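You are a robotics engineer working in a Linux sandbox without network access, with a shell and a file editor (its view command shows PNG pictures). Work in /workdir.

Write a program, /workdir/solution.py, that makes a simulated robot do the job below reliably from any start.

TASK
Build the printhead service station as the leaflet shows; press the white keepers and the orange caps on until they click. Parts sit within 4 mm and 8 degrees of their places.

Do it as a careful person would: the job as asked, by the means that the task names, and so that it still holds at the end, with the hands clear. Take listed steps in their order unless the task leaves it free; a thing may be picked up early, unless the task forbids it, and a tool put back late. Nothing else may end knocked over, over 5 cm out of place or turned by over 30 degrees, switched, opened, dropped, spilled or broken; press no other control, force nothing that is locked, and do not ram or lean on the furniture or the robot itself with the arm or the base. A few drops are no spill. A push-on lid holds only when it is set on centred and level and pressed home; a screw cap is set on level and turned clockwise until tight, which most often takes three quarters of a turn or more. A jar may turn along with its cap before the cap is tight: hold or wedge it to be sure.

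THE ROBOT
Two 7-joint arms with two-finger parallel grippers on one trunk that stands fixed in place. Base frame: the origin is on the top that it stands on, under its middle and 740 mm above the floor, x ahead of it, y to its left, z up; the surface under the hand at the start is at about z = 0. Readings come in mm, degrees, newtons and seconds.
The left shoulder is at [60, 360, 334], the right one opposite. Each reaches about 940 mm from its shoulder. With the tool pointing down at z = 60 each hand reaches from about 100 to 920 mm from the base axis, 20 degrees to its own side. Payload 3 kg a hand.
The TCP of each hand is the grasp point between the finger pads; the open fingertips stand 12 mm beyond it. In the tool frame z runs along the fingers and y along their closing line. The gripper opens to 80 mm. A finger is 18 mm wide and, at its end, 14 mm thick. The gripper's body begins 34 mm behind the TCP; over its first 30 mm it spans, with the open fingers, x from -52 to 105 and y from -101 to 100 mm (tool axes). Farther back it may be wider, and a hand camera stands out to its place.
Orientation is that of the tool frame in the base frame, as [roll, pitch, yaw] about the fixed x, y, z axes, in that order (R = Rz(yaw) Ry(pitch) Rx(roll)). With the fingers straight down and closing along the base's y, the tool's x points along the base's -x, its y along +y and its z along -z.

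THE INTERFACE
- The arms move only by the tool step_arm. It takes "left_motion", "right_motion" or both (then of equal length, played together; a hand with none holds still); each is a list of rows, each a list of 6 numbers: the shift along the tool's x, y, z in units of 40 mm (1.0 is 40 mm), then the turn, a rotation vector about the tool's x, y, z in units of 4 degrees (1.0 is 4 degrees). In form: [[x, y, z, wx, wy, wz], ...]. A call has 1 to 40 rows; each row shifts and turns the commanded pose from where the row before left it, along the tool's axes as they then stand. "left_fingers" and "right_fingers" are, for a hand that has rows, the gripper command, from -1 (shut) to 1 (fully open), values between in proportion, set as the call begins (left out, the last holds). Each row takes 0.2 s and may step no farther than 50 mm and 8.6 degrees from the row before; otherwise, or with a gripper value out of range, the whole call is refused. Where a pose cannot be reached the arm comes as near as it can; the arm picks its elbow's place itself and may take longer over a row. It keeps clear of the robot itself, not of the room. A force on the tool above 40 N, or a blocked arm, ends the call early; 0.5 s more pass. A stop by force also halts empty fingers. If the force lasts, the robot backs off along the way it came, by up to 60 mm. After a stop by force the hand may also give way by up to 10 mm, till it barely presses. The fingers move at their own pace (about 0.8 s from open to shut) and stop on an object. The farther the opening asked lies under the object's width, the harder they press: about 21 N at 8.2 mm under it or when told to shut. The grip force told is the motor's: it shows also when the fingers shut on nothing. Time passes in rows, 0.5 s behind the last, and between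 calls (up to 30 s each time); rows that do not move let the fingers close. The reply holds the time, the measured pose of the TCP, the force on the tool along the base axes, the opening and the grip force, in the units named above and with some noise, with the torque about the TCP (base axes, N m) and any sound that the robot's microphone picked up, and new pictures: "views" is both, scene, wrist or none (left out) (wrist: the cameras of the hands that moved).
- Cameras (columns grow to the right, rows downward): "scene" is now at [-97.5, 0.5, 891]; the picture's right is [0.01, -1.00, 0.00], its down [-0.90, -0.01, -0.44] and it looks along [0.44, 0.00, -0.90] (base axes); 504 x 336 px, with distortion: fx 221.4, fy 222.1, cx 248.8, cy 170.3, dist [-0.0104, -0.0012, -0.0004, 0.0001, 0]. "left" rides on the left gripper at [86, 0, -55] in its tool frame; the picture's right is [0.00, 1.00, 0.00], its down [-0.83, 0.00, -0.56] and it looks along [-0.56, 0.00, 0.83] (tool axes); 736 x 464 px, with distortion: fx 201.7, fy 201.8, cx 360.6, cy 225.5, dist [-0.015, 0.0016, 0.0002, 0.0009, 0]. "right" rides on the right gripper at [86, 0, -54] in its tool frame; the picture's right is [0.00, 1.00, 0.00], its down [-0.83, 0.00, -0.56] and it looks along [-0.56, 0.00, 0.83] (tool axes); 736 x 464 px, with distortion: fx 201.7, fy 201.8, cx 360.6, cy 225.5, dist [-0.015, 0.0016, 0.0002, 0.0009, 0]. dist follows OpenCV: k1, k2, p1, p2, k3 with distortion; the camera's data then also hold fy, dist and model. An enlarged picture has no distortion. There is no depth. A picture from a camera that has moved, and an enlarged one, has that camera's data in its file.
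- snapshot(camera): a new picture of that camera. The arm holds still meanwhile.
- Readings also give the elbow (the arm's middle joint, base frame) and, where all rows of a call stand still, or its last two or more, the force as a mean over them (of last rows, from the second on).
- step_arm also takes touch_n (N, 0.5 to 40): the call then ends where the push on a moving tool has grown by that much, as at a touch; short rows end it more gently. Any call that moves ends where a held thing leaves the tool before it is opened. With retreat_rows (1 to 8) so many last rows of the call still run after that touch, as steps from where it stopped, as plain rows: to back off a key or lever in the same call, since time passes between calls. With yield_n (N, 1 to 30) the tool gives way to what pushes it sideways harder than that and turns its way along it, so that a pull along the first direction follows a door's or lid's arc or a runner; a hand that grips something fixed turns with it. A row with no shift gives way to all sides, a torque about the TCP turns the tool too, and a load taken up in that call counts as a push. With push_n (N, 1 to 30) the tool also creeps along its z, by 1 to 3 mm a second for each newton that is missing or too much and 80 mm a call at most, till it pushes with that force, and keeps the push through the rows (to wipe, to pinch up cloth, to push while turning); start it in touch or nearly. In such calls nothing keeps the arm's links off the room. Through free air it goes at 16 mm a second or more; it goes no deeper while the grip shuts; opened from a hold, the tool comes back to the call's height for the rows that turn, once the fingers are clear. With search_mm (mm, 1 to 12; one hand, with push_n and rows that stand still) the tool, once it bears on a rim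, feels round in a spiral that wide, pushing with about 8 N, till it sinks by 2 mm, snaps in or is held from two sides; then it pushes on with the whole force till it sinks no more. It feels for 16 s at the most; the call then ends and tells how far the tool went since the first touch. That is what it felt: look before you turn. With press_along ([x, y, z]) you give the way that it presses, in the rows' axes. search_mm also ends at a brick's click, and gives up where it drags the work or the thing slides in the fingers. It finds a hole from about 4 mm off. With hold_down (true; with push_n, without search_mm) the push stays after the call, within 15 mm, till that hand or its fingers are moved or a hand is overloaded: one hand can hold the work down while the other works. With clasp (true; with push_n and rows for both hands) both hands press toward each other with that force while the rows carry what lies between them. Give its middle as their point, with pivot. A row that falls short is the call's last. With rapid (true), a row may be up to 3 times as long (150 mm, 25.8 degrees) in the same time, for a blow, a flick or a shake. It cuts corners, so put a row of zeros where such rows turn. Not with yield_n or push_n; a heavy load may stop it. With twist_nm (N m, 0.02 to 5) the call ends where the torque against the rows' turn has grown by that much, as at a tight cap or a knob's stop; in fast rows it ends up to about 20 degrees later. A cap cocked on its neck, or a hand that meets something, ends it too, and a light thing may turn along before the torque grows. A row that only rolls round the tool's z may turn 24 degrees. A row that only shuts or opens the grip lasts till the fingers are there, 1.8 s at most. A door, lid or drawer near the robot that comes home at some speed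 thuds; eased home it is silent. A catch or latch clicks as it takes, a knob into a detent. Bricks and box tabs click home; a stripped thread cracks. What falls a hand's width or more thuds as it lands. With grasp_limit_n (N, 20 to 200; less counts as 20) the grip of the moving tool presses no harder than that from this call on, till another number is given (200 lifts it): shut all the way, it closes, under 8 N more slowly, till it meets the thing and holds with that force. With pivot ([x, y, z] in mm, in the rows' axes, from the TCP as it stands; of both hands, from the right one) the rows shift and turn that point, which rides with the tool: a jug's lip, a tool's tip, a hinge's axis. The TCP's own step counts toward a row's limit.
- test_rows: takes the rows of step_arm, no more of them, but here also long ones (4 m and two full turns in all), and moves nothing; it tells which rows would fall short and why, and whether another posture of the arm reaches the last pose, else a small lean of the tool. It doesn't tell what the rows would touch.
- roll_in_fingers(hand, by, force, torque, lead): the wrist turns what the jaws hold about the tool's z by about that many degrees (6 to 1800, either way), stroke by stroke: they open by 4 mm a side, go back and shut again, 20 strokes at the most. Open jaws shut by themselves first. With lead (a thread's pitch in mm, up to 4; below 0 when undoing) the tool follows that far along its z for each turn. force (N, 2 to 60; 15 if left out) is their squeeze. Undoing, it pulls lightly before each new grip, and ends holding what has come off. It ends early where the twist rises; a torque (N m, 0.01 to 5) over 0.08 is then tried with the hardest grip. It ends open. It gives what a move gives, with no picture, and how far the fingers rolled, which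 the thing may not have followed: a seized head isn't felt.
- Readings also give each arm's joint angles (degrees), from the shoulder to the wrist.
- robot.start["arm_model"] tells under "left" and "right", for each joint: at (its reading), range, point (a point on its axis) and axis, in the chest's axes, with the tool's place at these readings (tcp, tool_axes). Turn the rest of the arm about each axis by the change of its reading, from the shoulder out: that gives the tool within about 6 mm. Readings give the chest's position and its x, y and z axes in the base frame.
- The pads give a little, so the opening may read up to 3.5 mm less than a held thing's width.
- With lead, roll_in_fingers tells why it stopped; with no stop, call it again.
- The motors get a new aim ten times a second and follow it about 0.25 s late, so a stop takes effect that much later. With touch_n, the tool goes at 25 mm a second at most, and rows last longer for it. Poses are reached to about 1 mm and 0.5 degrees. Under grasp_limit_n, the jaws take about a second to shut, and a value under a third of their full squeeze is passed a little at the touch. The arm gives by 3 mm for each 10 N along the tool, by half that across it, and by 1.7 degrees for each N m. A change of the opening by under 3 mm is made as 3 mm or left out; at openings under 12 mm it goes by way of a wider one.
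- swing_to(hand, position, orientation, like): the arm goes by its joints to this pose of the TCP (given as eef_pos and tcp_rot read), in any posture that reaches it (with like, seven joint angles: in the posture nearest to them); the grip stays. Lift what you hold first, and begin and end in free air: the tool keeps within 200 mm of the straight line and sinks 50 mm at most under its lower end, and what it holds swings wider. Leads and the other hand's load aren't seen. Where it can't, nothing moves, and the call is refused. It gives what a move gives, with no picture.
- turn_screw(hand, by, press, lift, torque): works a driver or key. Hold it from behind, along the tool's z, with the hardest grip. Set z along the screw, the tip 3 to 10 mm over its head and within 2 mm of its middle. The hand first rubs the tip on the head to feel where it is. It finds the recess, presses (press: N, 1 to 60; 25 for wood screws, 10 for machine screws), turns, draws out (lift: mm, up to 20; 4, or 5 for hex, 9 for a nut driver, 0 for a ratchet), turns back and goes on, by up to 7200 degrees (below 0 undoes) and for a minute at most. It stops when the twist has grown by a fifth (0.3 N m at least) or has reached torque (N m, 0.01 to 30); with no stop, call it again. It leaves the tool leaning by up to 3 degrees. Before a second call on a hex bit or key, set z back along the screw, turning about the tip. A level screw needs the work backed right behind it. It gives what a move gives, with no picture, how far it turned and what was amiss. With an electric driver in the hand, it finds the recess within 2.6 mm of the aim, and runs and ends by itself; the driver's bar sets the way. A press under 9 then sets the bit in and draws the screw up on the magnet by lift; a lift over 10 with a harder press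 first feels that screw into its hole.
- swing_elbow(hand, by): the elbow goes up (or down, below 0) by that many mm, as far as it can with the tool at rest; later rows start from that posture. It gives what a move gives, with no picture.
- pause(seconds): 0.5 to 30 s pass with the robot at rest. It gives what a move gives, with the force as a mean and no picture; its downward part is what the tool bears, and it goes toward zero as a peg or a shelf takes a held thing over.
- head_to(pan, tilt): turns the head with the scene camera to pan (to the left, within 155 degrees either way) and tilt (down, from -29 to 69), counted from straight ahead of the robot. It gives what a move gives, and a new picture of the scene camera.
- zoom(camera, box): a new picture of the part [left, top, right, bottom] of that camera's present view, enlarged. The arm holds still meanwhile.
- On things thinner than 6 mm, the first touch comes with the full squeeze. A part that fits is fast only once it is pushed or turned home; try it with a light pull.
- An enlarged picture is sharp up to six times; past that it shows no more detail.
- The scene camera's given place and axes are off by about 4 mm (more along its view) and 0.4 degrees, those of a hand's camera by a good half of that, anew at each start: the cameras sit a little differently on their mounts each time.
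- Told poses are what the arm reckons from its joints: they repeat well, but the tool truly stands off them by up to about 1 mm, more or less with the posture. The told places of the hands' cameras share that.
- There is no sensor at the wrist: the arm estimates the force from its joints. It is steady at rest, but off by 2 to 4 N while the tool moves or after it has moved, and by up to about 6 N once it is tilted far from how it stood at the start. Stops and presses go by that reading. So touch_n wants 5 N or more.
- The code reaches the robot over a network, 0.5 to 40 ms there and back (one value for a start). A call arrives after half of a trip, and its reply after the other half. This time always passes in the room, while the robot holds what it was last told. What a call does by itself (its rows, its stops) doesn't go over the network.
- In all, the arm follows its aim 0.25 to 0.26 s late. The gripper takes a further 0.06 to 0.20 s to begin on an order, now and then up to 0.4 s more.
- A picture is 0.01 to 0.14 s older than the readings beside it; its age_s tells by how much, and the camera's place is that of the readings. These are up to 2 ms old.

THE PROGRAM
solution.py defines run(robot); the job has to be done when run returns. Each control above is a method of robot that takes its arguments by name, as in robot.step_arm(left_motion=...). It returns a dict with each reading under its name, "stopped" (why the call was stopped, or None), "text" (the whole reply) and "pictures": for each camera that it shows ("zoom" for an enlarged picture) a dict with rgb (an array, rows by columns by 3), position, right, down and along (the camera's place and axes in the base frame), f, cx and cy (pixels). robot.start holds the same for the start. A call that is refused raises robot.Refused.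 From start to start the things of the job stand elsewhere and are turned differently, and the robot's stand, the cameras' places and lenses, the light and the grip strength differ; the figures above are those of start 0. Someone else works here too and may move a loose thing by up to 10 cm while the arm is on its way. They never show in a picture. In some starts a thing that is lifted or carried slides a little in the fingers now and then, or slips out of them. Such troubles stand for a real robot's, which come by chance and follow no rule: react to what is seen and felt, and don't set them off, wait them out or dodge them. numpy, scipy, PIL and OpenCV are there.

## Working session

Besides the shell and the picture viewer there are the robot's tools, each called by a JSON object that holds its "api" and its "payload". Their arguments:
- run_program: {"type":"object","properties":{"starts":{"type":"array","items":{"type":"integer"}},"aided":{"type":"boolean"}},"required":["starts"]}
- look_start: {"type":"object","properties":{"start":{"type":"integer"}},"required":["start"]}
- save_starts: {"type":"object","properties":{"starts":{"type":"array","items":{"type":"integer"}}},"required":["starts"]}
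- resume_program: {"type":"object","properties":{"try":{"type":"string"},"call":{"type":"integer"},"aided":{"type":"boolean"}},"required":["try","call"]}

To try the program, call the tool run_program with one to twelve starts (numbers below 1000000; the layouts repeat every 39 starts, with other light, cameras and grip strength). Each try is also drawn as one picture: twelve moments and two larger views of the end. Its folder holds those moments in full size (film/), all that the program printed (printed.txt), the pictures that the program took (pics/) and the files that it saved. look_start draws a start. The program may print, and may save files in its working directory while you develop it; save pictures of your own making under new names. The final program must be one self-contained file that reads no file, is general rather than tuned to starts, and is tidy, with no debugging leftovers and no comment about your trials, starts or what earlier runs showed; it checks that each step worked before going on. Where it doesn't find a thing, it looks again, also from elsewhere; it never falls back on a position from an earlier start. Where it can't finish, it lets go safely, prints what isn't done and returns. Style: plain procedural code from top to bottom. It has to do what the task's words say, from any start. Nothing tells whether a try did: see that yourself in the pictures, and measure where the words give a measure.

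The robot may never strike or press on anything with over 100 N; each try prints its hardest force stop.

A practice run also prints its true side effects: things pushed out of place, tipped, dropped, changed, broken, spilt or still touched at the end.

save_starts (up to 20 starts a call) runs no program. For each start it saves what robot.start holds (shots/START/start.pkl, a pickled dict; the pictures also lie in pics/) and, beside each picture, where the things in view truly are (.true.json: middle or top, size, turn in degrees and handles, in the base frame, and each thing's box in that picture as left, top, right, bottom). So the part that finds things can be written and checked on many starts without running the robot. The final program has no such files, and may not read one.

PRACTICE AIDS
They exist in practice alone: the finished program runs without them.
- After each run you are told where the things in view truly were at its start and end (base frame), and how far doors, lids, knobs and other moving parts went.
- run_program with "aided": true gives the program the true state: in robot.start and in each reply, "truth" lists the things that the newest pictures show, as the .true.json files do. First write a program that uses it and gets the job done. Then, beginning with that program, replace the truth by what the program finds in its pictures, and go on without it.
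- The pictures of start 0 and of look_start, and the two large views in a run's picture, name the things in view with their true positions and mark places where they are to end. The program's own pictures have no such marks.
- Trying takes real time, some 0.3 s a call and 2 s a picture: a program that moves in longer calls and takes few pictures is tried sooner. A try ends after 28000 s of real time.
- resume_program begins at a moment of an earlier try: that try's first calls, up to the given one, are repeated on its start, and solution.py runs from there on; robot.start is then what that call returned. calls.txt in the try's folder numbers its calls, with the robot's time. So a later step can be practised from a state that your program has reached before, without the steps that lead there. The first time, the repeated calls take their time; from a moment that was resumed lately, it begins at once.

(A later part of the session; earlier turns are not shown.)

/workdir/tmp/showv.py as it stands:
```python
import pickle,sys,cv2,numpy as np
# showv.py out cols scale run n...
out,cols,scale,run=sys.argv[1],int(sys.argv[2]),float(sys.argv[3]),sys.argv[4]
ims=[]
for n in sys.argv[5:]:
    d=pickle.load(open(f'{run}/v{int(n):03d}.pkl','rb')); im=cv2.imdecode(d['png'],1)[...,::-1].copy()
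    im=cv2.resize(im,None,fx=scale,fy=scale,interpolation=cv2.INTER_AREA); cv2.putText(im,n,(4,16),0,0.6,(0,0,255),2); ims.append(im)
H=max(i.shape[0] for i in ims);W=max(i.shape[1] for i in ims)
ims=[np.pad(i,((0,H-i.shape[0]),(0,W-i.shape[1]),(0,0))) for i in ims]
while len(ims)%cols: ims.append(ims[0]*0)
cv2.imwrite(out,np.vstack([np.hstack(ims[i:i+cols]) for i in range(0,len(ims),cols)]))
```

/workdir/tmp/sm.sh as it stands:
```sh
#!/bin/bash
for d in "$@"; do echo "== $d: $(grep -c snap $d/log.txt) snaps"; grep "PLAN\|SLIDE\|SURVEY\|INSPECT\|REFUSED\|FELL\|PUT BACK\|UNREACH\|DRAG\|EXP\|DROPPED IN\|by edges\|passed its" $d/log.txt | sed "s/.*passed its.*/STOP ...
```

{"api": "run_program", "payload": {"starts": [47,86,89,84,78,79,81,82], "aided": true}}

```text
start 47: the program ran to its end; ended at 1332 s after 715 calls; force stops 0; side effects: none; picture: runs/037_start47/film.png
truly, at the start (base frame, mm): station chassis middle [259.0, 121.0, 21.0], turned 44.0 degrees; waste ink pad middle [228.0, 354.0, 14.0], turned 68.0 degrees; spittoon hood middle [383.0, 294.0, 17.0], turned -91.0 degrees; nozzle wiper middle [445.0, 197.0, 16.0], turned -157.0 degrees; nozzle wiper middle [431.0, 151.0, 16.0], turned -156.0 degrees; sled spring middle [222.0, 287.0, 10.0], turned -30.0 degrees; sled spring middle [261.0, -20.0, 10.0], turned -148.0 degrees; cap sled middle [436.0, -43.0, 6.0], turned -113.0 degrees; post keeper middle [229.0, -187.0, 7.0], turned -46.0 degrees; post keeper middle [187.0, -236.0, 7.0], turned -114.0 degrees; nozzle cap middle [303.0, -96.0, 7.0], turned -35.0 degrees; nozzle cap middle [297.0, -275.0, 7.0], turned 25.0 degrees; nozzle cap middle [386.0, -223.0, 7.0], turned -22.0 degrees; nozzle cap middle [224.0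, -58.0, 7.0], turned 83.0 degrees; pack of surface wipes middle [601.0, 495.0, 27.0], turned -83.0 degrees; leaflet middle [599.0, -11.0, 133.0], turned -93.0 degrees
truly, at the end (base frame, mm): station chassis middle [418.0, 264.0, 21.0], turned 1.0 degrees; waste ink pad middle [332.0, 262.0, 20.0], turned 1.0 degrees; spittoon hood middle [332.0, 263.0, 23.0], turned -179.0 degrees; nozzle wiper middle [382.0, 280.0, 22.0], turned -178.0 degrees; nozzle wiper middle [383.0, 248.0, 22.0], turned -179.0 degrees; sled spring middle [418.0, 265.0, 16.0], turned 146.0 degrees; cap sled middle [466.0, 265.0, 32.0], turned 1.0 degrees; post keeper middle [514.0, 266.0, 39.0], turned 0.0 degrees; post keeper middle [418.0, 264.0, 39.0], turned -124.0 degrees; nozzle cap middle [495.0, 266.0, 41.0], turned 1.0 degrees; nozzle cap middle [476.0, 265.0, 41.0], turned -179.0 degrees; nozzle cap middle [438.0, 265.0, 41.0], turned -179.0 degrees; nozzle cap middle [457.0, 265.0, 41.0], turned -179.0 degrees; pack of surface wipes middle [601.0, 495.0, 27.0], turned -83.0 degrees; sticky notes middle [601.0, -765.0, 5.0], turned -102.0 degrees

start 86: the program ran to its end; ended at 1144 s after 621 calls; force stops 0; side effects: none; picture: runs/037_start86/film.png
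truly, at the start (base frame, mm): station chassis middle [259.0, 121.0, 21.0], turned 44.0 degrees; waste ink pad middle [228.0, 354.0, 14.0], turned 68.0 degrees; spittoon hood middle [383.0, 294.0, 17.0], turned -91.0 degrees; nozzle wiper middle [445.0, 197.0, 16.0], turned -157.0 degrees; nozzle wiper middle [431.0, 151.0, 16.0], turned -156.0 degrees; sled spring middle [222.0, 287.0, 10.0], turned -30.0 degrees; cap sled middle [436.0, -43.0, 6.0], turned -113.0 degrees; post keeper middle [229.0, -187.0, 7.0], turned -46.0 degrees; post keeper middle [187.0, -236.0, 7.0], turned -114.0 degrees; nozzle cap middle [303.0, -96.0, 7.0], turned -35.0 degrees; nozzle cap middle [297.0, -275.0, 7.0], turned 25.0 degrees; nozzle cap middle [386.0, -223.0, 7.0], turned -22.0 degrees; nozzle cap middle [224.0, -58.0, 7.0], turned 83.0 degrees; leaflet middle [599.0, -11.0, 133.0], turned -93.0 degrees
truly, at the end (base frame, mm): station chassis middle [257.0, 120.0, 21.0], turned 45.0 degrees; waste ink pad middle [196.0, 59.0, 20.0], turned 45.0 degrees; spittoon hood middle [196.0, 59.0, 23.0], turned -135.0 degrees; nozzle wiper middle [220.0, 105.0, 22.0], turned -135.0 degrees; nozzle wiper middle [243.0, 83.0, 22.0], turned -135.0 degrees; cap sled middle [291.0, 153.0, 32.0], turned 45.0 degrees; post keeper middle [325.0, 187.0, 39.0], turned 21.0 degrees; post keeper middle [257.0, 120.0, 39.0], turned 94.0 degrees; nozzle cap middle [311.0, 173.0, 41.0], turned 45.0 degrees; nozzle cap middle [284.0, 146.0, 41.0], turned -136.0 degrees; nozzle cap middle [271.0, 133.0, 41.0], turned 45.0 degrees; nozzle cap middle [298.0, 160.0, 41.0], turned -135.0 degrees; pack of surface wipes middle [601.0, 495.0, 27.0], turned -83.0 degrees; sticky notes middle [601.0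, -765.0, 5.0], turned -102.0 degrees

start 89: the program ran to its end; ended at 1294 s after 685 calls; force stops 0; side effects: none; picture: runs/037_start89/film.png
truly, at the start (base frame, mm): station chassis middle [251.0, 110.0, 21.0], turned 152.0 degrees; waste ink pad middle [208.0, 290.0, 14.0], turned -13.0 degrees; spittoon hood middle [445.0, 441.0, 17.0], turned 11.0 degrees; nozzle wiper middle [320.0, 325.0, 16.0], turned 177.0 degrees; nozzle wiper middle [455.0, 116.0, 16.0], turned -46.0 degrees; sled spring middle [261.0, -115.0, 10.0], turned 32.0 degrees; sled spring middle [474.0, 204.0, 10.0], turned 134.0 degrees; cap sled middle [357.0, -103.0, 6.0], turned -178.0 degrees; post keeper middle [490.0, -93.0, 7.0], turned 97.0 degrees; post keeper middle [326.0, -250.0, 7.0], turned -150.0 degrees; nozzle cap middle [170.0, -47.0, 7.0], turned 28.0 degrees; nozzle cap middle [371.0, -297.0, 7.0], turned 160.0 degrees; nozzle cap middle [186.0, -134.0, 7.0], turned -108.0 degrees; nozzle cap middle [446.0, 10.0, 7.0], turned 6.0 degrees; leaflet middle [610.0, 75.0, 133.0], turned -90.0 degrees; pack of surface wipes middle [601.0, 495.0, 27.0], turned -83.0 degrees
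truly, at the end (base frame, mm): station chassis middle [241.0, 48.0, 21.0], turned 150.0 degrees; waste ink pad middle [315.0, 5.0, 20.0], turned -30.0 degrees; spittoon hood middle [315.0, 5.0, 23.0], turned -30.0 degrees; nozzle wiper middle [264.0, 17.0, 22.0], turned -30.0 degrees; nozzle wiper middle [280.0, 45.0, 22.0], turned -30.0 degrees; sled spring middle [159.0, 97.0, 16.0], turned -75.0 degrees; cap sled middle [200.0, 73.0, 32.0], turned 150.0 degrees; post keeper middle [158.0, 97.0, 39.0], turned 179.0 degrees; post keeper middle [241.0, 48.0, 39.0], turned 86.0 degrees; nozzle cap middle [224.0, 58.0, 41.0], turned 150.0 degrees; nozzle cap middle [175.0, 87.0, 41.0], turned -30.0 degrees; nozzle cap middle [208.0, 68.0, 41.0], turned -30.0 degrees; nozzle cap middle [191.0, 77.0, 41.0], turned -30.0 degrees; pack of surface wipes middle [601.0, 495.0, 27.0], turned -83.0 degrees; sticky notes middle [601.0, -765.0, 5.0], turned -102.0 degrees

start 84: the program ran to its end; ended at 1113 s after 511 calls; force stops 0; side effects: none; picture: runs/037_start84/film.png
truly, at the start (base frame, mm): station chassis middle [238.0, 165.0, 21.0], turned -75.0 degrees; waste ink pad middle [279.0, 402.0, 14.0], turned -2.0 degrees; spittoon hood middle [391.0, 338.0, 17.0], turned 28.0 degrees; nozzle wiper middle [419.0, 262.0, 16.0], turned -86.0 degrees; nozzle wiper middle [328.0, 551.0, 16.0], turned 22.0 degrees; sled spring middle [241.0, 329.0, 10.0], turned -51.0 degrees; sled spring middle [262.0, 576.0, 10.0], turned -96.0 degrees; cap sled middle [449.0, 115.0, 6.0], turned -92.0 degrees; post keeper middle [329.0, -149.0, 7.0], turned -144.0 degrees; post keeper middle [382.0, 160.0, 7.0], turned 152.0 degrees; nozzle cap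 middle [288.0, -157.0, 7.0], turned -79.0 degrees; nozzle cap middle [131.0, -59.0, 7.0], turned 166.0 degrees; nozzle cap middle [186.0, -93.0, 7.0], turned 66.0 degrees; nozzle cap middle [342.0, -4.0, 7.0], turned 129.0 degrees; leaflet middle [611.0, 99.0, 133.0], turned -91.0 degrees; pack of surface wipes middle [601.0, 595.0, 27.0], turned -83.0 degrees
truly, at the end (base frame, mm): station chassis middle [238.0, 167.0, 21.0], turned -74.0 degrees; waste ink pad middle [215.0, 249.0, 20.0], turned -75.0 degrees; spittoon hood middle [214.0, 250.0, 23.0], turned -74.0 degrees; nozzle wiper middle [212.0, 197.0, 22.0], turned -74.0 degrees; nozzle wiper middle [243.0, 206.0, 22.0], turned -75.0 degrees; sled spring middle [263.0, 74.0, 16.0], turned -84.0 degrees; sled spring middle [237.0, 167.0, 16.0], turned 122.0 degrees; cap sled middle [251.0, 120.0, 32.0], turned -74.0 degrees; post keeper middle [211.0, 158.0, 13.0], turned 47.0 degrees; post keeper middle [238.0, 167.0, 39.0], turned 168.0 degrees; nozzle cap middle [288.0, -157.0, 7.0], turned -79.0 degrees; nozzle cap middle [131.0, -59.0, 7.0], turned 166.0 degrees; nozzle cap middle [186.0, -93.0, 7.0], turned 66.0 degrees; nozzle cap middle [342.0, -4.0, 7.0], turned 129.0 degrees; pack of surface wipes middle [601.0, 595.0, 27.0], turned -83.0 degrees; sticky notes middle [601.0, -665.0, 5.0], turned -102.0 degrees
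Not done: these parts are not in place: keeper, cap, cap, cap, cap

start 78: the program ran to its end; ended at 765 s after 453 calls; force stops 0; side effects: none; picture: runs/037_start78/film.png
truly, at the start (base frame, mm): station chassis middle [239.0, -8.0, 21.0], turned 101.0 degrees; waste ink pad middle [360.0, 235.0, 14.0], turned -148.0 degrees; spittoon hood middle [94.0, 150.0, 17.0], turned -91.0 degrees; nozzle wiper middle [288.0, 319.0, 16.0], turned -9.0 degrees; nozzle wiper middle [396.0, 95.0, 16.0], turned -56.0 degrees; sled spring middle [233.0, -318.0, 10.0], turned 11.0 degrees; sled spring middle [290.0, -167.0, 10.0], turned -151.0 degrees; cap sled middle [121.0, 42.0, 6.0], turned -107.0 degrees; post keeper middle [407.0, -31.0, 7.0], turned -72.0 degrees; post keeper middle [429.0, -156.0, 7.0], turned -101.0 degrees; nozzle cap middle [311.0, -208.0, 7.0], turned -105.0 degrees; nozzle cap middle [353.0, -88.0, 7.0], turned 136.0 degrees; nozzle cap middle [12.0, -200.0, 7.0], turned 22.0 degrees; nozzle cap middle [96.0, -164.0, 7.0], turned -77.0 degrees; leaflet middle [560.0, -75.0, 133.0], turned -90.0 degrees; pack of surface wipes middle [551.0, 345.0, 27.0], turned -83.0 degrees
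truly, at the end (base frame, mm): station chassis middle [239.0, -11.0, 21.0], turned 101.0 degrees; waste ink pad middle [255.0, -95.0, 20.0], turned 101.0 degrees; spittoon hood middle [255.0, -96.0, 23.0], turned 101.0 degrees; nozzle wiper middle [261.0, -43.0, 22.0], turned 101.0 degrees; nozzle wiper middle [230.0, -49.0, 22.0], turned -79.0 degrees; cap sled middle [230.0, 36.0, 32.0], turned -79.0 degrees; post keeper middle [220.0, 83.0, 39.0], turned 6.0 degrees; post keeper middle [239.0, -11.0, 39.0], turned 179.0 degrees; nozzle cap middle [235.0, 8.0, 41.0], turned -79.0 degrees; nozzle cap middle [231.0, 27.0, 41.0], turned -79.0 degrees; nozzle cap middle [228.0, 45.0, 41.0], turned -79.0 degrees; nozzle cap middle [224.0, 64.0, 41.0], turned -79.0 degrees; pack of surface wipes middle [551.0, 345.0, 27.0], turned -83.0 degrees; mug middle [551.0, 735.0, 48.0], turned -125.0 degrees

start 79: the program ran to its end; ended at 710 s after 434 calls; force stops 0; side effects: none; picture: runs/037_start79/film.png
truly, at the start (base frame, mm): station chassis middle [190.0, 44.0, 21.0], turned 88.0 degrees; waste ink pad middle [410.0, 293.0, 14.0], turned -33.0 degrees; spittoon hood middle [292.0, 493.0, 17.0], turned 147.0 degrees; nozzle wiper middle [304.0, 151.0, 16.0], turned 148.0 degrees; nozzle wiper middle [274.0, 260.0, 16.0], turned 113.0 degrees; sled spring middle [276.0, -93.0, 10.0], turned 34.0 degrees; sled spring middle [431.0, 197.0, 10.0], turned 17.0 degrees; cap sled middle [414.0, -171.0, 6.0], turned 158.0 degrees; post keeper middle [350.0, -21.0, 7.0], turned -82.0 degrees; post keeper middle [339.0, -315.0, 7.0], turned -30.0 degrees; nozzle cap middle [202.0, -199.0, 7.0], turned 84.0 degrees; nozzle cap middle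 [104.0, -69.0, 7.0], turned -3.0 degrees; nozzle cap middle [334.0, -77.0, 7.0], turned -26.0 degrees; nozzle cap middle [375.0, 30.0, 7.0], turned -85.0 degrees; leaflet middle [610.0, 125.0, 133.0], turned -90.0 degrees; pack of surface wipes middle [601.0, 545.0, 27.0], turned -83.0 degrees
truly, at the end (base frame, mm): station chassis middle [190.0, 43.0, 21.0], turned 88.0 degrees; waste ink pad middle [186.0, -43.0, 20.0], turned -92.0 degrees; spittoon hood middle [186.0, -43.0, 23.0], turned 88.0 degrees; nozzle wiper middle [204.0, 7.0, 22.0], turned 88.0 degrees; nozzle wiper middle [172.0, 8.0, 22.0], turned 88.0 degrees; sled spring middle [193.0, 138.0, 16.0], turned 82.0 degrees; cap sled middle [191.0, 91.0, 32.0], turned -92.0 degrees; post keeper middle [193.0, 139.0, 39.0], turned -38.0 degrees; post keeper middle [190.0, 43.0, 39.0], turned -122.0 degrees; nozzle cap middle [190.0, 62.0, 41.0], turned -92.0 degrees; nozzle cap middle [192.0, 119.0, 41.0], turned 88.0 degrees; nozzle cap middle [191.0, 81.0, 41.0], turned -92.0 degrees; nozzle cap middle [192.0, 100.0, 41.0], turned 88.0 degrees; pack of surface wipes middle [601.0, 545.0, 27.0], turned -83.0 degrees; sticky notes middle [601.0, -715.0, 5.0], turned -102.0 degrees

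start 81: the program ran to its end; ended at 761 s after 460 calls; force stops 0; side effects: none; picture: runs/037_start81/film.png
truly, at the start (base frame, mm): station chassis middle [241.0, -59.0, 21.0], turned 178.0 degrees; waste ink pad middle [373.0, 62.0, 14.0], turned -83.0 degrees; spittoon hood middle [298.0, 254.0, 17.0], turned 160.0 degrees; nozzle wiper middle [414.0, 383.0, 16.0], turned -75.0 degrees; nozzle wiper middle [341.0, 165.0, 16.0], turned -85.0 degrees; sled spring middle [451.0, 163.0, 10.0], turned 82.0 degrees; cap sled middle [153.0, -202.0, 6.0], turned 152.0 degrees; nozzle cap middle [255.0, -193.0, 7.0], turned -133.0 degrees; nozzle cap middle [216.0, 113.0, 7.0], turned -8.0 degrees; nozzle cap middle [282.0, -376.0, 7.0], turned -56.0 degrees; nozzle cap middle [461.0, -43.0, 7.0], turned -34.0 degrees; leaflet middle [610.0, 25.0, 133.0], turned -90.0 degrees; pack of surface wipes middle [601.0, 445.0, 27.0], turned -83.0 degrees
truly, at the end (base frame, mm): station chassis middle [241.0, -59.0, 21.0], turned 178.0 degrees; waste ink pad middle [327.0, -63.0, 20.0], turned -2.0 degrees; spittoon hood middle [327.0, -62.0, 23.0], turned 178.0 degrees; nozzle wiper middle [276.0, -77.0, 22.0], turned 178.0 degrees; nozzle wiper middle [278.0, -45.0, 22.0], turned -2.0 degrees; sled spring middle [145.0, -56.0, 16.0], turned -96.0 degrees; cap sled middle [193.0, -58.0, 32.0], turned 178.0 degrees; post keeper middle [145.0, -56.0, 39.0], turned 90.0 degrees; nozzle cap middle [202.0, -58.0, 41.0], turned -2.0 degrees; nozzle cap middle [164.0, -57.0, 41.0], turned -2.0 degrees; nozzle cap middle [221.0, -59.0, 41.0], turned -2.0 degrees; nozzle cap middle [183.0, -57.0, 41.0], turned -2.0 degrees; pack of surface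 wipes middle [601.0, 445.0, 27.0], turned -83.0 degrees

start 82: the program ran to its end; ended at 735 s after 448 calls; force stops 0; side effects: none; picture: runs/037_start82/film.png
truly, at the start (base frame, mm): station chassis middle [306.0, 180.0, 21.0], turned 90.0 degrees; waste ink pad middle [454.0, 203.0, 14.0], turned 34.0 degrees; spittoon hood middle [267.0, 406.0, 17.0], turned -47.0 degrees; nozzle wiper middle [166.0, 54.0, 16.0], turned 146.0 degrees; nozzle wiper middle [364.0, 395.0, 16.0], turned 111.0 degrees; sled spring middle [454.0, 56.0, 10.0], turned -21.0 degrees; cap sled middle [292.0, -91.0, 6.0], turned 99.0 degrees; post keeper middle [454.0, -108.0, 7.0], turned -151.0 degrees; post keeper middle [222.0, -112.0, 7.0], turned 139.0 degrees; nozzle cap middle [351.0, -255.0, 7.0], turned 22.0 degrees; nozzle cap middle [358.0, -164.0, 7.0], turned 170.0 degrees; nozzle cap middle [271.0, -202.0, 7.0], turned 14.0 degrees; nozzle cap middle [426.0, -280.0, 7.0], turned -151.0 degrees; leaflet middle [608.0, 62.0, 133.0], turned -91.0 degrees; pack of surface wipes middle [601.0, 495.0, 27.0], turned -83.0 degrees
truly, at the end (base frame, mm): station chassis middle [305.0, 178.0, 21.0], turned 91.0 degrees; waste ink pad middle [306.0, 93.0, 20.0], turned 91.0 degrees; spittoon hood middle [307.0, 93.0, 23.0], turned -89.0 degrees; nozzle wiper middle [290.0, 142.0, 22.0], turned 91.0 degrees; nozzle wiper middle [322.0, 143.0, 22.0], turned 92.0 degrees; sled spring middle [305.0, 179.0, 16.0], turned 2.0 degrees; cap sled middle [305.0, 226.0, 32.0], turned 91.0 degrees; post keeper middle [303.0, 274.0, 39.0], turned -59.0 degrees; post keeper middle [305.0, 178.0, 39.0], turned 163.0 degrees; nozzle cap middle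 [304.0, 236.0, 41.0], turned -89.0 degrees; nozzle cap middle [304.0, 255.0, 41.0], turned -88.0 degrees; nozzle cap middle [305.0, 217.0, 41.0], turned -89.0 degrees; nozzle cap middle [305.0, 198.0, 41.0], turned 91.0 degrees; pack of surface wipes middle [601.0, 495.0, 27.0], turned -83.0 degrees; sticky notes middle [601.0, -765.0, 5.0], turned -102.0 degrees
```

```bash
cd /workdir; N=120 tmp/sm.sh runs/037_start{47,84,86,89}; grep -H "SEAT?" runs/037_start{47,84,86,89}/log.txt | cut -c10-130 | sed 's/.log.txt//'
```

```text
== runs/037_start47: 6 snaps
SURVEY;pad R -1 36;EXP seatdrop pad [1.25 1.75];FELL;DROPPED IN False;pad R -1 36;hood R -1 65;EXP seatdrop hood [ 1.07 -0.33;FELL;DROPPED IN True;spring R -1 12;EXP seatdrop spring [-0.3  -0.;FELL;Ispring 110;Ispring 30;spring R 1 17;spring R -1 12;PUT BACK;SURVEY;spring L 1 12;spring L -1 12;PUT BACK;SURVEY;spring R 1 20;spring R -1 12;spring R 0 12;spring R 1 12;spring R 0 12;spring R -1 12;wiper R -1 24;EXP seatdrop wiper [-0.77  0.3;FELL;DROPPED IN True;wiper R -1 12;sled L -1 36;EXP seatdrop sled [-1.03  0.89;FELL;DROPPED IN True;keeper L -1 14;EXP seatdrop keeper [ 0.35 -0.;FELL;DROPPED IN False;keeper R -1 14;keeper L -1 14;Icap 30;cap L 0 28;cap R -1 28;EXP seatdrop cap [ 0.69 -0.33];FELL;DROPPED IN False;cap R -1 28;Icap 30;cap L 0 28;cap R -1 28;Icap 30;cap L 1 28;cap L 0 28;cap R -1 28;cap R -1 28;Icap 30;cap R 0 28;cap R -1 28;
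== runs/037_start84: 1 snaps
SURVEY;pad R -1 36;EXP seatdrop pad [-3.94 -1.53];FELL;DROPPED IN False;pad R -1 36;hood R -1 65;EXP seatdrop hood [-1.86 -1.78;FELL;DROPPED IN True;spring R -1 12;EXP seatdrop spring [0.24 4.23;FELL;Ispring 110;Ispring 30;spring R 1 12;spring L -1 12;spring R 0 12;spring R -1 12;wiper R -1 24;EXP seatdrop wiper [0.75 0.01];FELL;DROPPED IN True;wiper L -1 12;sled L 0 45;sled R -1 36;EXP seatdrop sled [1.64 1.79];FELL;DROPPED IN True;keeper R -1 14;EXP seatdrop keeper [-0.74  3.;FELL;Ikeeper 110;Ikeeper 30;keeper None;keeper R -1 14;keeper None;SLIDE keeper None;SURVEY;Ikeeper 30;keeper None;SLIDE keeper None;SURVEY;keeper None;SLIDE keeper None;SURVEY;Ikeeper 30;keeper None;SLIDE keeper None;SURVEY;Ikeeper 30;keeper None;SLIDE keeper None;SURVEY;Ikeeper 30;keeper None;SLIDE keeper None;SURVEY;Ikeeper 30;keeper None;SLIDE keeper None;SURVEY;TOO MANY SURVEYS;keeper None;SLIDE keeper None;
== runs/037_start86: 6 snaps
SURVEY;pad R -1 36;EXP seatdrop pad [2.36 1.26];FELL;DROPPED IN True;hood R -1 65;EXP seatdrop hood [-2.33  1.68;FELL;DROPPED IN False;hood R -1 49;spring R -1 12;EXP seatdrop spring [0.72 1.43;FELL;Ispring 110;spring R -1 12;Ispring 30;spring R 1 12;Ispring 110;Ispring 30;spring R 1 22;  by edges [ 0.28  0.57  0.   ;Ispring 110;Ispring 30;spring R 1 20;spring R 0 12;spring R -1 12;wiper R -1 24;EXP seatdrop wiper [-0.36 -1.0;FELL;DROPPED IN True;wiper R -1 12;sled R -1 36;EXP seatdrop sled [1.19 1.17];FELL;DROPPED IN True;keeper L -1 14;EXP seatdrop keeper [-0.15 -1.;FELL;Ikeeper 110;Ikeeper 30;keeper R -1 14;keeper L -1 14;Icap 30;cap L 0 28;cap R -1 28;EXP seatdrop cap [-2.71  0.31];FELL;DROPPED IN False;cap R -1 28;Icap 30;cap L 1 28;cap L 0 28;cap R -1 28;Icap 30;cap L 0 28;cap R -1 28;Icap 30;cap R 0 28;cap R -1 28;
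== runs/037_start89: 6 snaps
SURVEY;pad R -1 52;PUT BACK;SURVEY;pad R -1 52;hood L -1 65;EXP seatdrop hood [-1.3   1.52;FELL;Ihood 110;Ihood 30;hood L -1 65;spring L -1 12;EXP seatdrop spring [-0.06  0.;FELL;DROPPED IN True;spring R -1 12;wiper R -1 24;EXP seatdrop wiper [1.36 0.78];FELL;Iwiper 110;Iwiper 30;wiper R 1 31;wiper R -1 24;wiper R 0 24;wiper R -1 12;sled R -1 36;EXP seatdrop sled [1.81 0.34];FELL;DROPPED IN True;keeper L -1 14;EXP seatdrop keeper [-0.87 -1.;FELL;Ikeeper 110;Ikeeper 30;keeper L -1 14;keeper R -1 14;Icap 30;cap L 1 28;cap L 0 28;cap R -1 28;EXP seatdrop cap [ 0.56 -2.77];FELL;Icap 110;Icap 30;cap R 0 28;cap R -1 28;Icap 30;cap L 0 28;cap L -1 28;Icap 30;cap L 1 28;cap R 0 28;cap R -1 28;Icap 30;cap R 0 28;cap R -1 28;
start47:    SEAT? pad [-0.3   0.8   5.74  5.93  5.78 -0.  ] 0.79 0.89 True
start47:    SEAT? hood [-0.57 -0.04  0.2   0.17  0.05  0.04] 0.8 1.0 True
start47:    SEAT? spring [ 1.28 -0.29 33.49  3.03  3.81  0.04] 0.42 1.0 True
start47:    SEAT? spring [-1.44 -2.07 -1.82  4.7  -3.8  -0.06] 0.12 0.19 True
start47:    SEAT? spring [-0.17 -1.34 36.98  2.22 -0.21 -0.  ] 0.03 0.0 True
start47:    SEAT? spring [ 3.13 -1.7   3.35  3.63  0.61  0.01] 0.46 1.0 True
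start47:    SEAT? wiper [-0.05  0.55  0.83  0.67  0.26  0.76] 0.76 0.6 True
start47:    SEAT? wiper [ 4.06  0.43 -0.76 -0.24  8.1  -0.05] 0.47 0.04 True
start47:    SEAT? sled [-0.06  0.07 -0.15  0.52 -0.32  0.13] 0.77 0.96 True
start47:    SEAT? keeper [-0.25 -0.67  1.14 -0.25  0.51 -0.  ] 0.75 0.97 True
start47:    SEAT? keeper [-5.09  1.21 -1.02 -2.35 -1.89  0.02] 0.48 0.08 True
start47:    SEAT? cap [ 0.2  -1.18  2.16 -0.17 -1.25  0.34] 0.73 0.94 True
start47:    SEAT? cap [ 0.24 -0.18  9.51 -0.93 -0.67 -1.01] 0.46 0.02 True
start47:    SEAT? cap [-2.08 -0.97  1.03 -4.21  8.77 -3.63] 0.44 0.16 True
start47:    SEAT? cap [ 1.05 -2.46 -0.24  0.88  2.98  0.28] 0.5 0.12 True
start84:    SEAT? pad [-5.36 -1.    8.   -3.97 15.62 -0.26] 0.71 0.79 True
start84:    SEAT? hood [ 0.86  0.01  0.52  0.28 -0.04 -0.08] 0.8 1.0 True
start84:    SEAT? spring [-2.37 -2.8  -1.11  1.05  1.52 -0.02] 0.46 1.0 True
start84:    SEAT? spring [ 1.93  2.98 18.14 -2.38 -1.92 -0.  ] 0.24 0.97 True
start84:    SEAT? wiper [ 0.2   0.1   0.63  0.32 -0.11 -0.01] 0.82 0.56 True
start84:    SEAT? wiper [-1.46  1.7   1.69 -6.64 -2.46  0.46] 0.43 0.02 True
start84:    SEAT? sled [ 0.4  -0.13  0.42  0.17 -0.25  0.1 ] 0.77 0.95 True
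start84:    SEAT? keeper [ 0.8   3.84 12.3   4.83 -3.63  0.  ] 0.43 0.04 True
start84:    SEAT? keeper [-1.23  4.72  9.77  0.94  1.24  0.01] 0.4 0.0 True
start86:    SEAT? pad [ 0.8  -0.22  0.13  0.13  0.24 -0.05] 0.75 0.95 True
start86:    SEAT? hood [ 0.01  0.09  6.89 -7.78 -6.87  0.03] 0.77 1.0 True
start86:    SEAT? spring [  -1.13   -0.01   36.94   -9.05  -11.01 -167.39] 0.38 0.87 True
start86:    SEAT? spring [ 1.01  4.01 18.16 -2.46  1.95 -0.  ] 0.33 1.0 True
start86:    SEAT? wiper [ 0.08  0.19 -0.24 -0.44  0.09 -0.17] 0.78 0.59 True
start86:    SEAT? wiper [ 3.35  2.16 -4.06 -0.39  5.17 -0.83] 0.5 0.07 True
start86:    SEAT? sled [ 0.17  0.22 -0.53 -0.32 -0.18 -0.06] 0.78 0.95 True
start86:    SEAT? keeper [ 0.8  -1.6   5.27  9.37 -0.96 79.56] 0.46 0.92 True
start86:    SEAT? keeper [-3.36 -2.96 -3.95 -3.4  -3.73  0.04] 0.47 0.11 True
start86:    SEAT? cap [ 0.19 -0.24  0.46 -0.28  0.58  0.87] 0.78 0.96 True
start86:    SEAT? cap [ 3.28 -2.41  3.   -7.4   7.78 -0.35] 0.48 0.04 True
start86:    SEAT? cap [ 2.14 -0.13  3.22 -5.23  5.27 -0.07] 0.47 0.03 True
start86:    SEAT? cap [ 4.5  -0.7  -0.04 -4.25  4.9   0.26] 0.54 0.04 True
start89:    SEAT? pad [-0.58 -0.92 -2.12  8.63 -5.77 -3.07] 0.15 0.0 True
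start89:    SEAT? hood [ -1.13  -7.08   0.39 -10.3   -9.3   -1.36] 0.56 0.99 True
start89:    SEAT? spring [ 0.27  0.35  0.86 -1.09 -0.08  0.  ] 0.76 1.0 True
start89:    SEAT? spring [ 3.7   0.91 17.06 -0.44  1.09  0.  ] 0.32 0.97 True
start89:    SEAT? wiper [-0.92 -0.25  6.45  2.93 -3.98  3.64] 0.27 0.56 True
start89:    SEAT? wiper [ 3.4   1.62 -3.55 -0.03  5.89  1.33] 0.45 0.04 True
start89:    SEAT? sled [ 0.09 -0.54  0.33 -0.42  0.43  0.08] 0.77 0.96 True
start89:    SEAT? keeper [  -0.84   -3.49    3.44   12.     -1.66 -133.81] 0.47 0.93 True
start89:    SEAT? keeper [ 3.95 -2.24 -2.28  0.43  2.42  0.01] 0.39 0.13 False
start89:    SEAT? cap [-1.32  3.49  5.65 -9.77 -5.89 -4.32] 0.42 0.79 True
start89:    SEAT? cap [ 3.1  -3.21  4.58  4.85  5.67  0.97] 0.45 0.3 True
start89:    SEAT? cap [ 3.71 -1.27 -5.59  0.43  0.57  0.38] 0.47 0.35 True
start89:    SEAT? cap [ 0.98 -4.6  -0.53  5.76  8.82 -0.25] 0.46 0.27 True
```

```bash
cd /workdir; awk '/EXP seatdrop spring/{c++} c>=1' runs/037_start47/log.txt | grep -v "fingers'" | sed 's/stopped in row \([0-9]*\) ([a-z]* hand): the force on the tool changed.*/TOUCH \1/' | cut -c1-165 | head -75
```

```text
    EXP seatdrop spring [-0.3  -0.81]
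  429  182.7 step_ r  [262.2, 123.9, 106.2] F [-1.7, -0.5, 0.9] w 16.5 
    FELL
  432  186.3 step_ r  [262.0, 123.9, 119.6] F [-0.6, 1.3, -1.1] w 0.0 
  446  194.2 swing r  [292.3, 139.9, 152.2] F [0.1, -0.7, 1.2] w 0.0 [  56   16    8  127   -4   37 -142]
    view 26
  455  199.5 swing r  [277.4, 84.8, 152.1] F [-1.3, -0.3, -2.1] w 79.5 [ 63   8   1 138   0  33 -56]
    view 27
    station [ 0.2  -0.26  0.04 -0.   -0.    0.13] 0.77
    station [-0.45  0.26  0.04 -0.   -0.01  0.05] 0.73
    SEAT? spring [ 1.28 -0.29 33.49  3.03  3.81  0.04] 0.42 1.0 True
    INSPECT spring 110
  478  209.6 swing r  [297.0, 104.6, 127.9] F [-1.6, -0.1, -0.8] w 79.5 [ 58  15   4 133  -2  32 -85]
    view 28
      seen spring [261.02 -20.55  10.  ] [-0. -0.  1.] 1.49 0.8 | [(1.28, 0.78), (1.28, 0.79)]
      seen spring [246.4 434.4   6. ] [ 1. -0. -0.] 0.62 0.24 | [(0.61, 0.24), (0.54, 0.27)]
      seen spring [261.22 360.79   6.  ] [ 1. -0.  0.] 0.4 0.15 | [(0.39, 0.15), (0.23, 0.17)]
  488  214.1 swing r  [282.2, 158.5, 128.4] F [-0.1, -1.0, 0.5] w 79.5 [  68   20   -1  124    1   35 -174]
    view 29
      seen spring [261.03 -20.56  10.  ] [ 0. -0.  1.] 1.51 0.8 | [(1.06, 0.79), (1.06, 0.78)]
      seen spring [283.18 183.83  11.04] [ 1.   -0.    0.01] 1.35 0.71 | [(1.35, 0.75), (1.31, 0.71)]
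      seen spring [ 227.46 -194.29    6.  ] [1. 0. 0.] 1.2 0.72 | [(1.2, 0.72), (0.84, 0.7)]
      seen spring [246.52 434.28   6.  ] [ 1. -0. -0.] 0.61 0.24 | [(0.61, 0.24), (0.53, 0.28)]
      seen spring [261.21 360.8    6.  ] [ 1. -0.  0.] 0.39 0.15 | [(0.39, 0.15), (0.23, 0.18)]
    INSPECT spring 30
  506  222.8 swing r  [318.7, 203.4, 129.6] F [-0.5, -0.2, -1.3] w 79.5 [  61   28    4  112   -3   41 -143]
    view 30
  512  225.4 swing r  [300.3, 175.0, 129.8] F [-1.4, -1.1, -1.1] w 79.5 [ 61  23   5 119  -3  38 -82]
  514  227.5 swing r  [283.2, 144.0, 129.4] F [-2.0, -0.2, 1.3] w 79.5 [ 63  18   4 127  -2  34 -22]
    view 31
  519  230.4 swing r  [306.0, 179.2, 115.6] F [-3.0, -1.2, -1.3] w 79.5 [ 39  27  26 121 -27  32 -96]
  522  232.9 swing r  [357.1, 225.8, 178.7] F [-2.2, 1.1, -1.0] w 79.5 [  13   36   51  115  -53   29 -170]
  523  234.3 swing r  [252.7, 236.2, 108.9] F [-3.0, 1.7, 0.5] w 79.5 [   6   63   67  114  -66   40 -194]
    view 32
      seen spring [281.79 183.71  11.32] [0.99 0.   0.14] 1.51 0.62 | [(1.42, 0.57), (1.42, 0.66), (1.41, 0.6), (1.36, 0.64), (1.35, 0.62)]
      seen spring [362.04 170.15  52.58] [ 0.71  0.   -0.7 ] 0.83 0.47 | [(0.81, 0.44), (0.8, 0.45), (0.6, 0.29), (0.57, 0.26), (0.42, 0.31)]
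    PLAN spring ('right', 1, 17)
  563  255.0 swing r  [468.9, 307.7, 340.0] F [-4.6, 0.8, -0.1] w 79.5 [  36   31   27   88  -20   34 -158]
  565  256.6 swing r  [281.0, 181.5, 86.1] F [-1.0, -1.0, 0.6] w 79.5 [  66   28    2  120   -2   32 -159]
  567  259.1 step_ r  [281.0, 182.0, 60.9] F [-1.8, 0.4, -1.6] w 26.7 
  568  261.2 step_ r {'touch_n': 7} [280.7, 181.4, 20.8] F [-1.8, -1.4, -0.5] w 26.7 
    took [-0.1  -0.3   0.06  0.15 -0.13 -0.36] 17.139560214027977 14.1
  583  268.6 step_ r  [280.7, 181.6, 84.9] F [-1.4, 0.3, -2.0] w 14.1 
  586  269.8 swing r  [281.8, 181.2, 134.0] F [-1.9, -0.2, -3.0] w 14.1 [  64   22    4  120   -2   37 -158]
  593  272.5 swing r  [349.4, 46.9, 79.5] F [-3.0, 0.1, -3.3] w 14.1 [ 53  19   2 137 -21  25 -76]
  595  273.2 step_ r  [351.8, 45.2, 59.9] F [-1.8, -0.7, -4.2] w 14.1 
  599  275.7 step_ r {'touch_n': 6} [356.0, 41.8, 21.7] F [-1.9, -1.6, 0.2] w 14.1  TOUCH 8
  600  276.5 step_ r  [356.0, 42.1, 21.6] F [-3.9, -5.3, 9.4] w 14.1 
  605  279.7 step_ r  [347.6, 46.2, 82.4] F [-1.3, -0.6, -1.5] w 27.3 
    PLAN spring ('right', -1, 12)
  621  288.4 swing r  [261.2, -20.9, 86.8] F [-1.9, -0.3, -0.6] w 27.3 [ 56   7   3 157  -1  16 -52]
    view 33
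      seen spring [260.62 -20.4   10.  ] [0. 0. 1.] 1.72 0.78 | [(1.72, 0.78), (1.25, 0.64), (1.24, 0.63)]
  627  291.2 step_ r  [260.7, -20.3, 62.4] F [-1.6, 0.1, 1.4] w 22.2 
  628  293.3 step_ r {'touch_n': 7} [260.7, -20.6, 21.5] F [-1.5, 0.3, 0.0] w 22.2 
    took [-0.02 -0.2   0.    0.04 -0.09 -0.2 ] 12.0 11.4
  633  296.6 step_ r  [260.2, -20.6, 87.4] F [-0.1, 0.1, -0.1] w 11.4 
  635  297.6 swing r  [310.6, -20.6, 102.7] F [-0.4, -0.9, -0.1] w 11.4 [ 50   7   4 152  -1  21 -58]
  637  298.9 swing r  [257.1, 119.3, 92.5] F [-0.9, -0.6, -0.3] w 11.4 [ 68  19   0 134   0  27 -67]
    view 34
    grip [ 0.19 -0.02 -0.43 -0.02 -1.83 -0.  ] 0.8 [-0.75 -0.   -1.31  0.03 -6.82  0.  ] 0.8
    station [-3.4  -0.25 -0.   -0.    0.   -0.48] 0.23
    PUT BACK
  641  299.9 step_ r  [256.8, 119.0, 99.8] F [-0.1, 1.1, -1.0] w 11.4 
  644  301.4 swing r  [310.5, -20.7, 103.2] F [-1.6, -0.4, 0.3] w 11.4 [ 54   7  -1 152   0  21 -59]
  645  302.2 swing r  [260.6, -20.3, 86.7] F [-0.9, 0.4, -0.4] w 11.4 [ 57   7   2 157  -1  16 -52]
  647  303.0 step_ r  [260.4, -20.6, 66.9] F [-1.0, -1.4, -0.1] w 11.4 
  650  305.1 step_ r {'touch_n': 6} [260.8, -20.1, 28.0] F [-1.7, -0.1, 0.8] w 11.4 
  654  306.8 step_ r {'touch_n': 6} [260.5, -20.7, 21.9] F [-0.2, 0.0, 1.0] w 11.4  TOUCH 4
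  656  309.6 step_ r  [260.3, -20.3, 87.3] F [-1.1, -0.9, -0.4] w 21.6 
  670  316.4 swing r  [277.1, 85.1, 152.0] F [-1.0, -0.7, -2.0] w 21.6 [ 65   8  -1 138   0  34 -56]
    view 35
  676  321.1 swing r  [205.3, 89.0, 132.0] F [0.1, -2.0, -0.4] w 79.5 [ 66  14   3 131  15  52  28]
    view 36
    station [-1.23  1.8  -0.   -0.   -0.    0.93] 0.22
```

```bash
cd /workdir; awk '/PLAN pad/{c++} c>=1' runs/037_start89/log.txt | grep -v "fingers'" | cut -c1-165 | head -32
```

```text
    PLAN pad ('right', -1, 52)
  214   55.0 swing l  [429.8, 520.4, 329.5] F [0.8, -0.7, 0.6] w 80.0 [-19 -25  -4 145  -2  60  -2]
  216   57.4 swing r  [446.4, -167.1, 136.2] F [-2.0, 1.4, 0.6] w 80.0 [ -1  14  35 134 -33  62 -13]
  220   59.7 swing r  [226.1, 285.5, 95.6] F [0.0, -1.5, 0.9] w 80.0 [ 32  53  48  98 -28  48 -80]
    view 13
      seen pad [208.68 289.96  14.  ] [0. 0. 1.] 1.7 0.86 | [(1.7, 0.86), (0.71, 0.38), (0.7, 0.37), (0.42, 0.16), (0.25, 0.11)]
  227   63.6 step_ r  [221.4, 286.8, 70.4] F [-0.4, 1.1, 1.6] w 62.0 
  229   65.9 step_ r {'touch_n': 7} [209.7, 289.6, 30.8] F [0.3, 0.4, 1.1] w 62.0 
    took [ 0.21  0.31  0.88  0.17 -0.14  0.2 ] 52.0 39.7
  235   69.5 step_ r  [228.4, 284.8, 95.7] F [0.0, 0.3, -0.7] w 39.7 
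  239   71.3 swing r  [377.3, 68.3, 116.0] F [-1.1, 0.7, 0.1] w 39.7 [  25   21   25  128   12   36 -113]
  242   72.2 swing r  [327.8, 68.3, 101.3] F [-0.3, 0.9, 0.0] w 39.7 [  27   20   28  135   14   31 -111]
    view 14
    grip [-0.25  0.01 -0.02  0.11 -0.14 -0.11] 0.56 [-0.3   0.01  0.01  0.11 -0.16 -0.1 ] 0.56
    station [ 2.43  5.05  0.   -0.    0.    1.  ] 0.13
    view 15
    grip [-0.23  0.02  0.14  0.04  0.04 -0.01] 0.55 [ 1.57 -0.01 -1.37  0.01  2.45 -0.03] 0.49
    station [ 1.58  4.64 -0.   -0.    0.    1.34] 0.13
    PUT BACK
  251   74.1 swing r  [378.0, 67.6, 116.1] F [-1.7, 0.2, 0.1] w 39.7 [  24   21   26  128   11   36 -112]
  254   75.8 swing r  [226.9, 285.0, 95.3] F [-0.9, 0.9, 0.0] w 39.7 [ 32  53  48  98 -28  48 -80]
  255   76.5 step_ r  [222.8, 287.0, 75.9] F [-0.4, 1.0, 1.0] w 39.7 
  258   78.8 step_ r {'touch_n': 6} [212.4, 288.9, 36.5] F [-1.0, 0.9, 0.5] w 39.7 
  261   80.3 step_ r {'touch_n': 6} [210.1, 289.6, 31.6] F [0.3, -0.5, 2.2] w 39.7 
  265   83.2 step_ r  [228.5, 285.3, 96.2] F [1.0, 0.3, -0.7] w 61.7 
  278   90.6 swing r  [346.4, 176.8, 138.7] F [-0.9, 0.6, -0.4] w 61.7 [ 40  25  22 120 -11  29 -73]
  280   91.8 swing r  [360.1, 48.8, 145.1] F [-0.2, 1.6, -0.5] w 61.7 [ 47  11   7 136  -2  33 -95]
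    view 16
  285   95.5 swing r  [327.4, 34.8, 131.3] F [-0.1, 1.0, 0.2] w 79.7 [ 52  12   4 135  -2  43 -48]
  287   97.3 swing r  [295.9, 16.9, 125.1] F [0.5, 0.2, 1.1] w 79.7 [ 57  13   1 134  -1  53  -1]
    view 17
    station [ 2.13  5.04 -0.   -0.    0.    0.89] 0.09
```

```bash
cd /workdir; grep -n "view\|keeper None" runs/037_start84/log.txt | awk '/keeper None/{print p; exit} {p=$0}'; python3 tmp/showv.py tmp/a.png 2 0.7 runs/037_start47 30 32; n=$(grep "view\|keeper None" runs/037_start84/log.txt | awk '/keeper None/{print p; exit} {p=$2}'); python3 tmp/showv.py tmp/b.png 2 0.7 runs/037_start84 $((n-1)) $n; python3 -c "
import cv2,numpy as np
cv2.imwrite('tmp/a.png',np.vstack([cv2.imread('tmp/a.png'),cv2.imread('tmp/b.png')]))"; grep "seen keeper" runs/037_start84/log.txt | sed -n 8,22p | cut -c1-100
```

```text
473:    view 67
      seen keeper [211.02 160.72  12.24] [-0.   -0.01  1.  ] 0.94 0.74 | [(0.78, 0.66), (0.78, 0.66)
      seen keeper [ -1.26 220.04   7.  ] [1. 0. 0.] -0.19 0.14 | [(-0.3, 0.09), (-0.43, 0.06), (-0.4
      seen keeper [211.65 158.86  13.6 ] [1.   0.   0.01] 1.37 0.81 | [(1.0, 0.78), (0.87, 0.49), (0
      seen keeper [382.54 160.62   7.  ] [-0. -0.  1.] 1.78 0.79 | [(1.78, 0.79), (1.27, 0.81), (1.1
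      seen keeper [210.71 158.28  13.  ] [-0.02  0.04  1.  ] 1.35 0.6 | [(1.35, 0.8), (0.99, 0.77), 
      seen keeper [211.72 158.57  13.9 ] [ 1.   -0.   -0.04] 1.15 0.69 | [(1.11, 0.68), (0.9, 0.46),
      seen keeper [211.63 157.99  13.97] [1. 0. 0.] 1.38 0.81 | [(1.34, 0.62), (1.26, 0.79), (1.17, 
      seen keeper [211.73 157.77  12.04] [-0.03 -0.06  1.  ] 1.3 0.67 | [(1.23, 0.71), (1.17, 0.74),
      seen keeper [ 503.9  -439.26    7.  ] [ 0. -0.  1.] -0.0 0.64 | [(-0.06, 0.49), (-0.1, 0.48), 
      seen keeper [211.19 158.77  13.83] [ 1.   -0.    0.01] 1.28 0.71 | [(1.28, 0.71), (1.27, 0.71)
      seen keeper [211.48 157.52  12.4 ] [-0.04 -0.04  1.  ] 1.28 0.63 | [(1.19, 0.72), (1.03, 0.74)
      seen keeper [211.34 158.88  13.41] [ 1.   -0.   -0.03] 1.06 0.61 | [(1.05, 0.61), (1.03, 0.42)
      seen keeper [211.47 157.34  12.31] [-0.02 -0.04  1.  ] 1.26 0.65 | [(1.17, 0.64), (1.04, 0.66)
      seen keeper [211.26 158.49  13.38] [1.   0.   0.01] 1.28 0.78 | [(1.14, 0.7), (0.94, 0.59), (0
      seen keeper [210.92 158.42  12.91] [-0.02  0.05  1.  ] 1.29 0.61 | [(1.29, 0.77), (0.98, 0.76)
```

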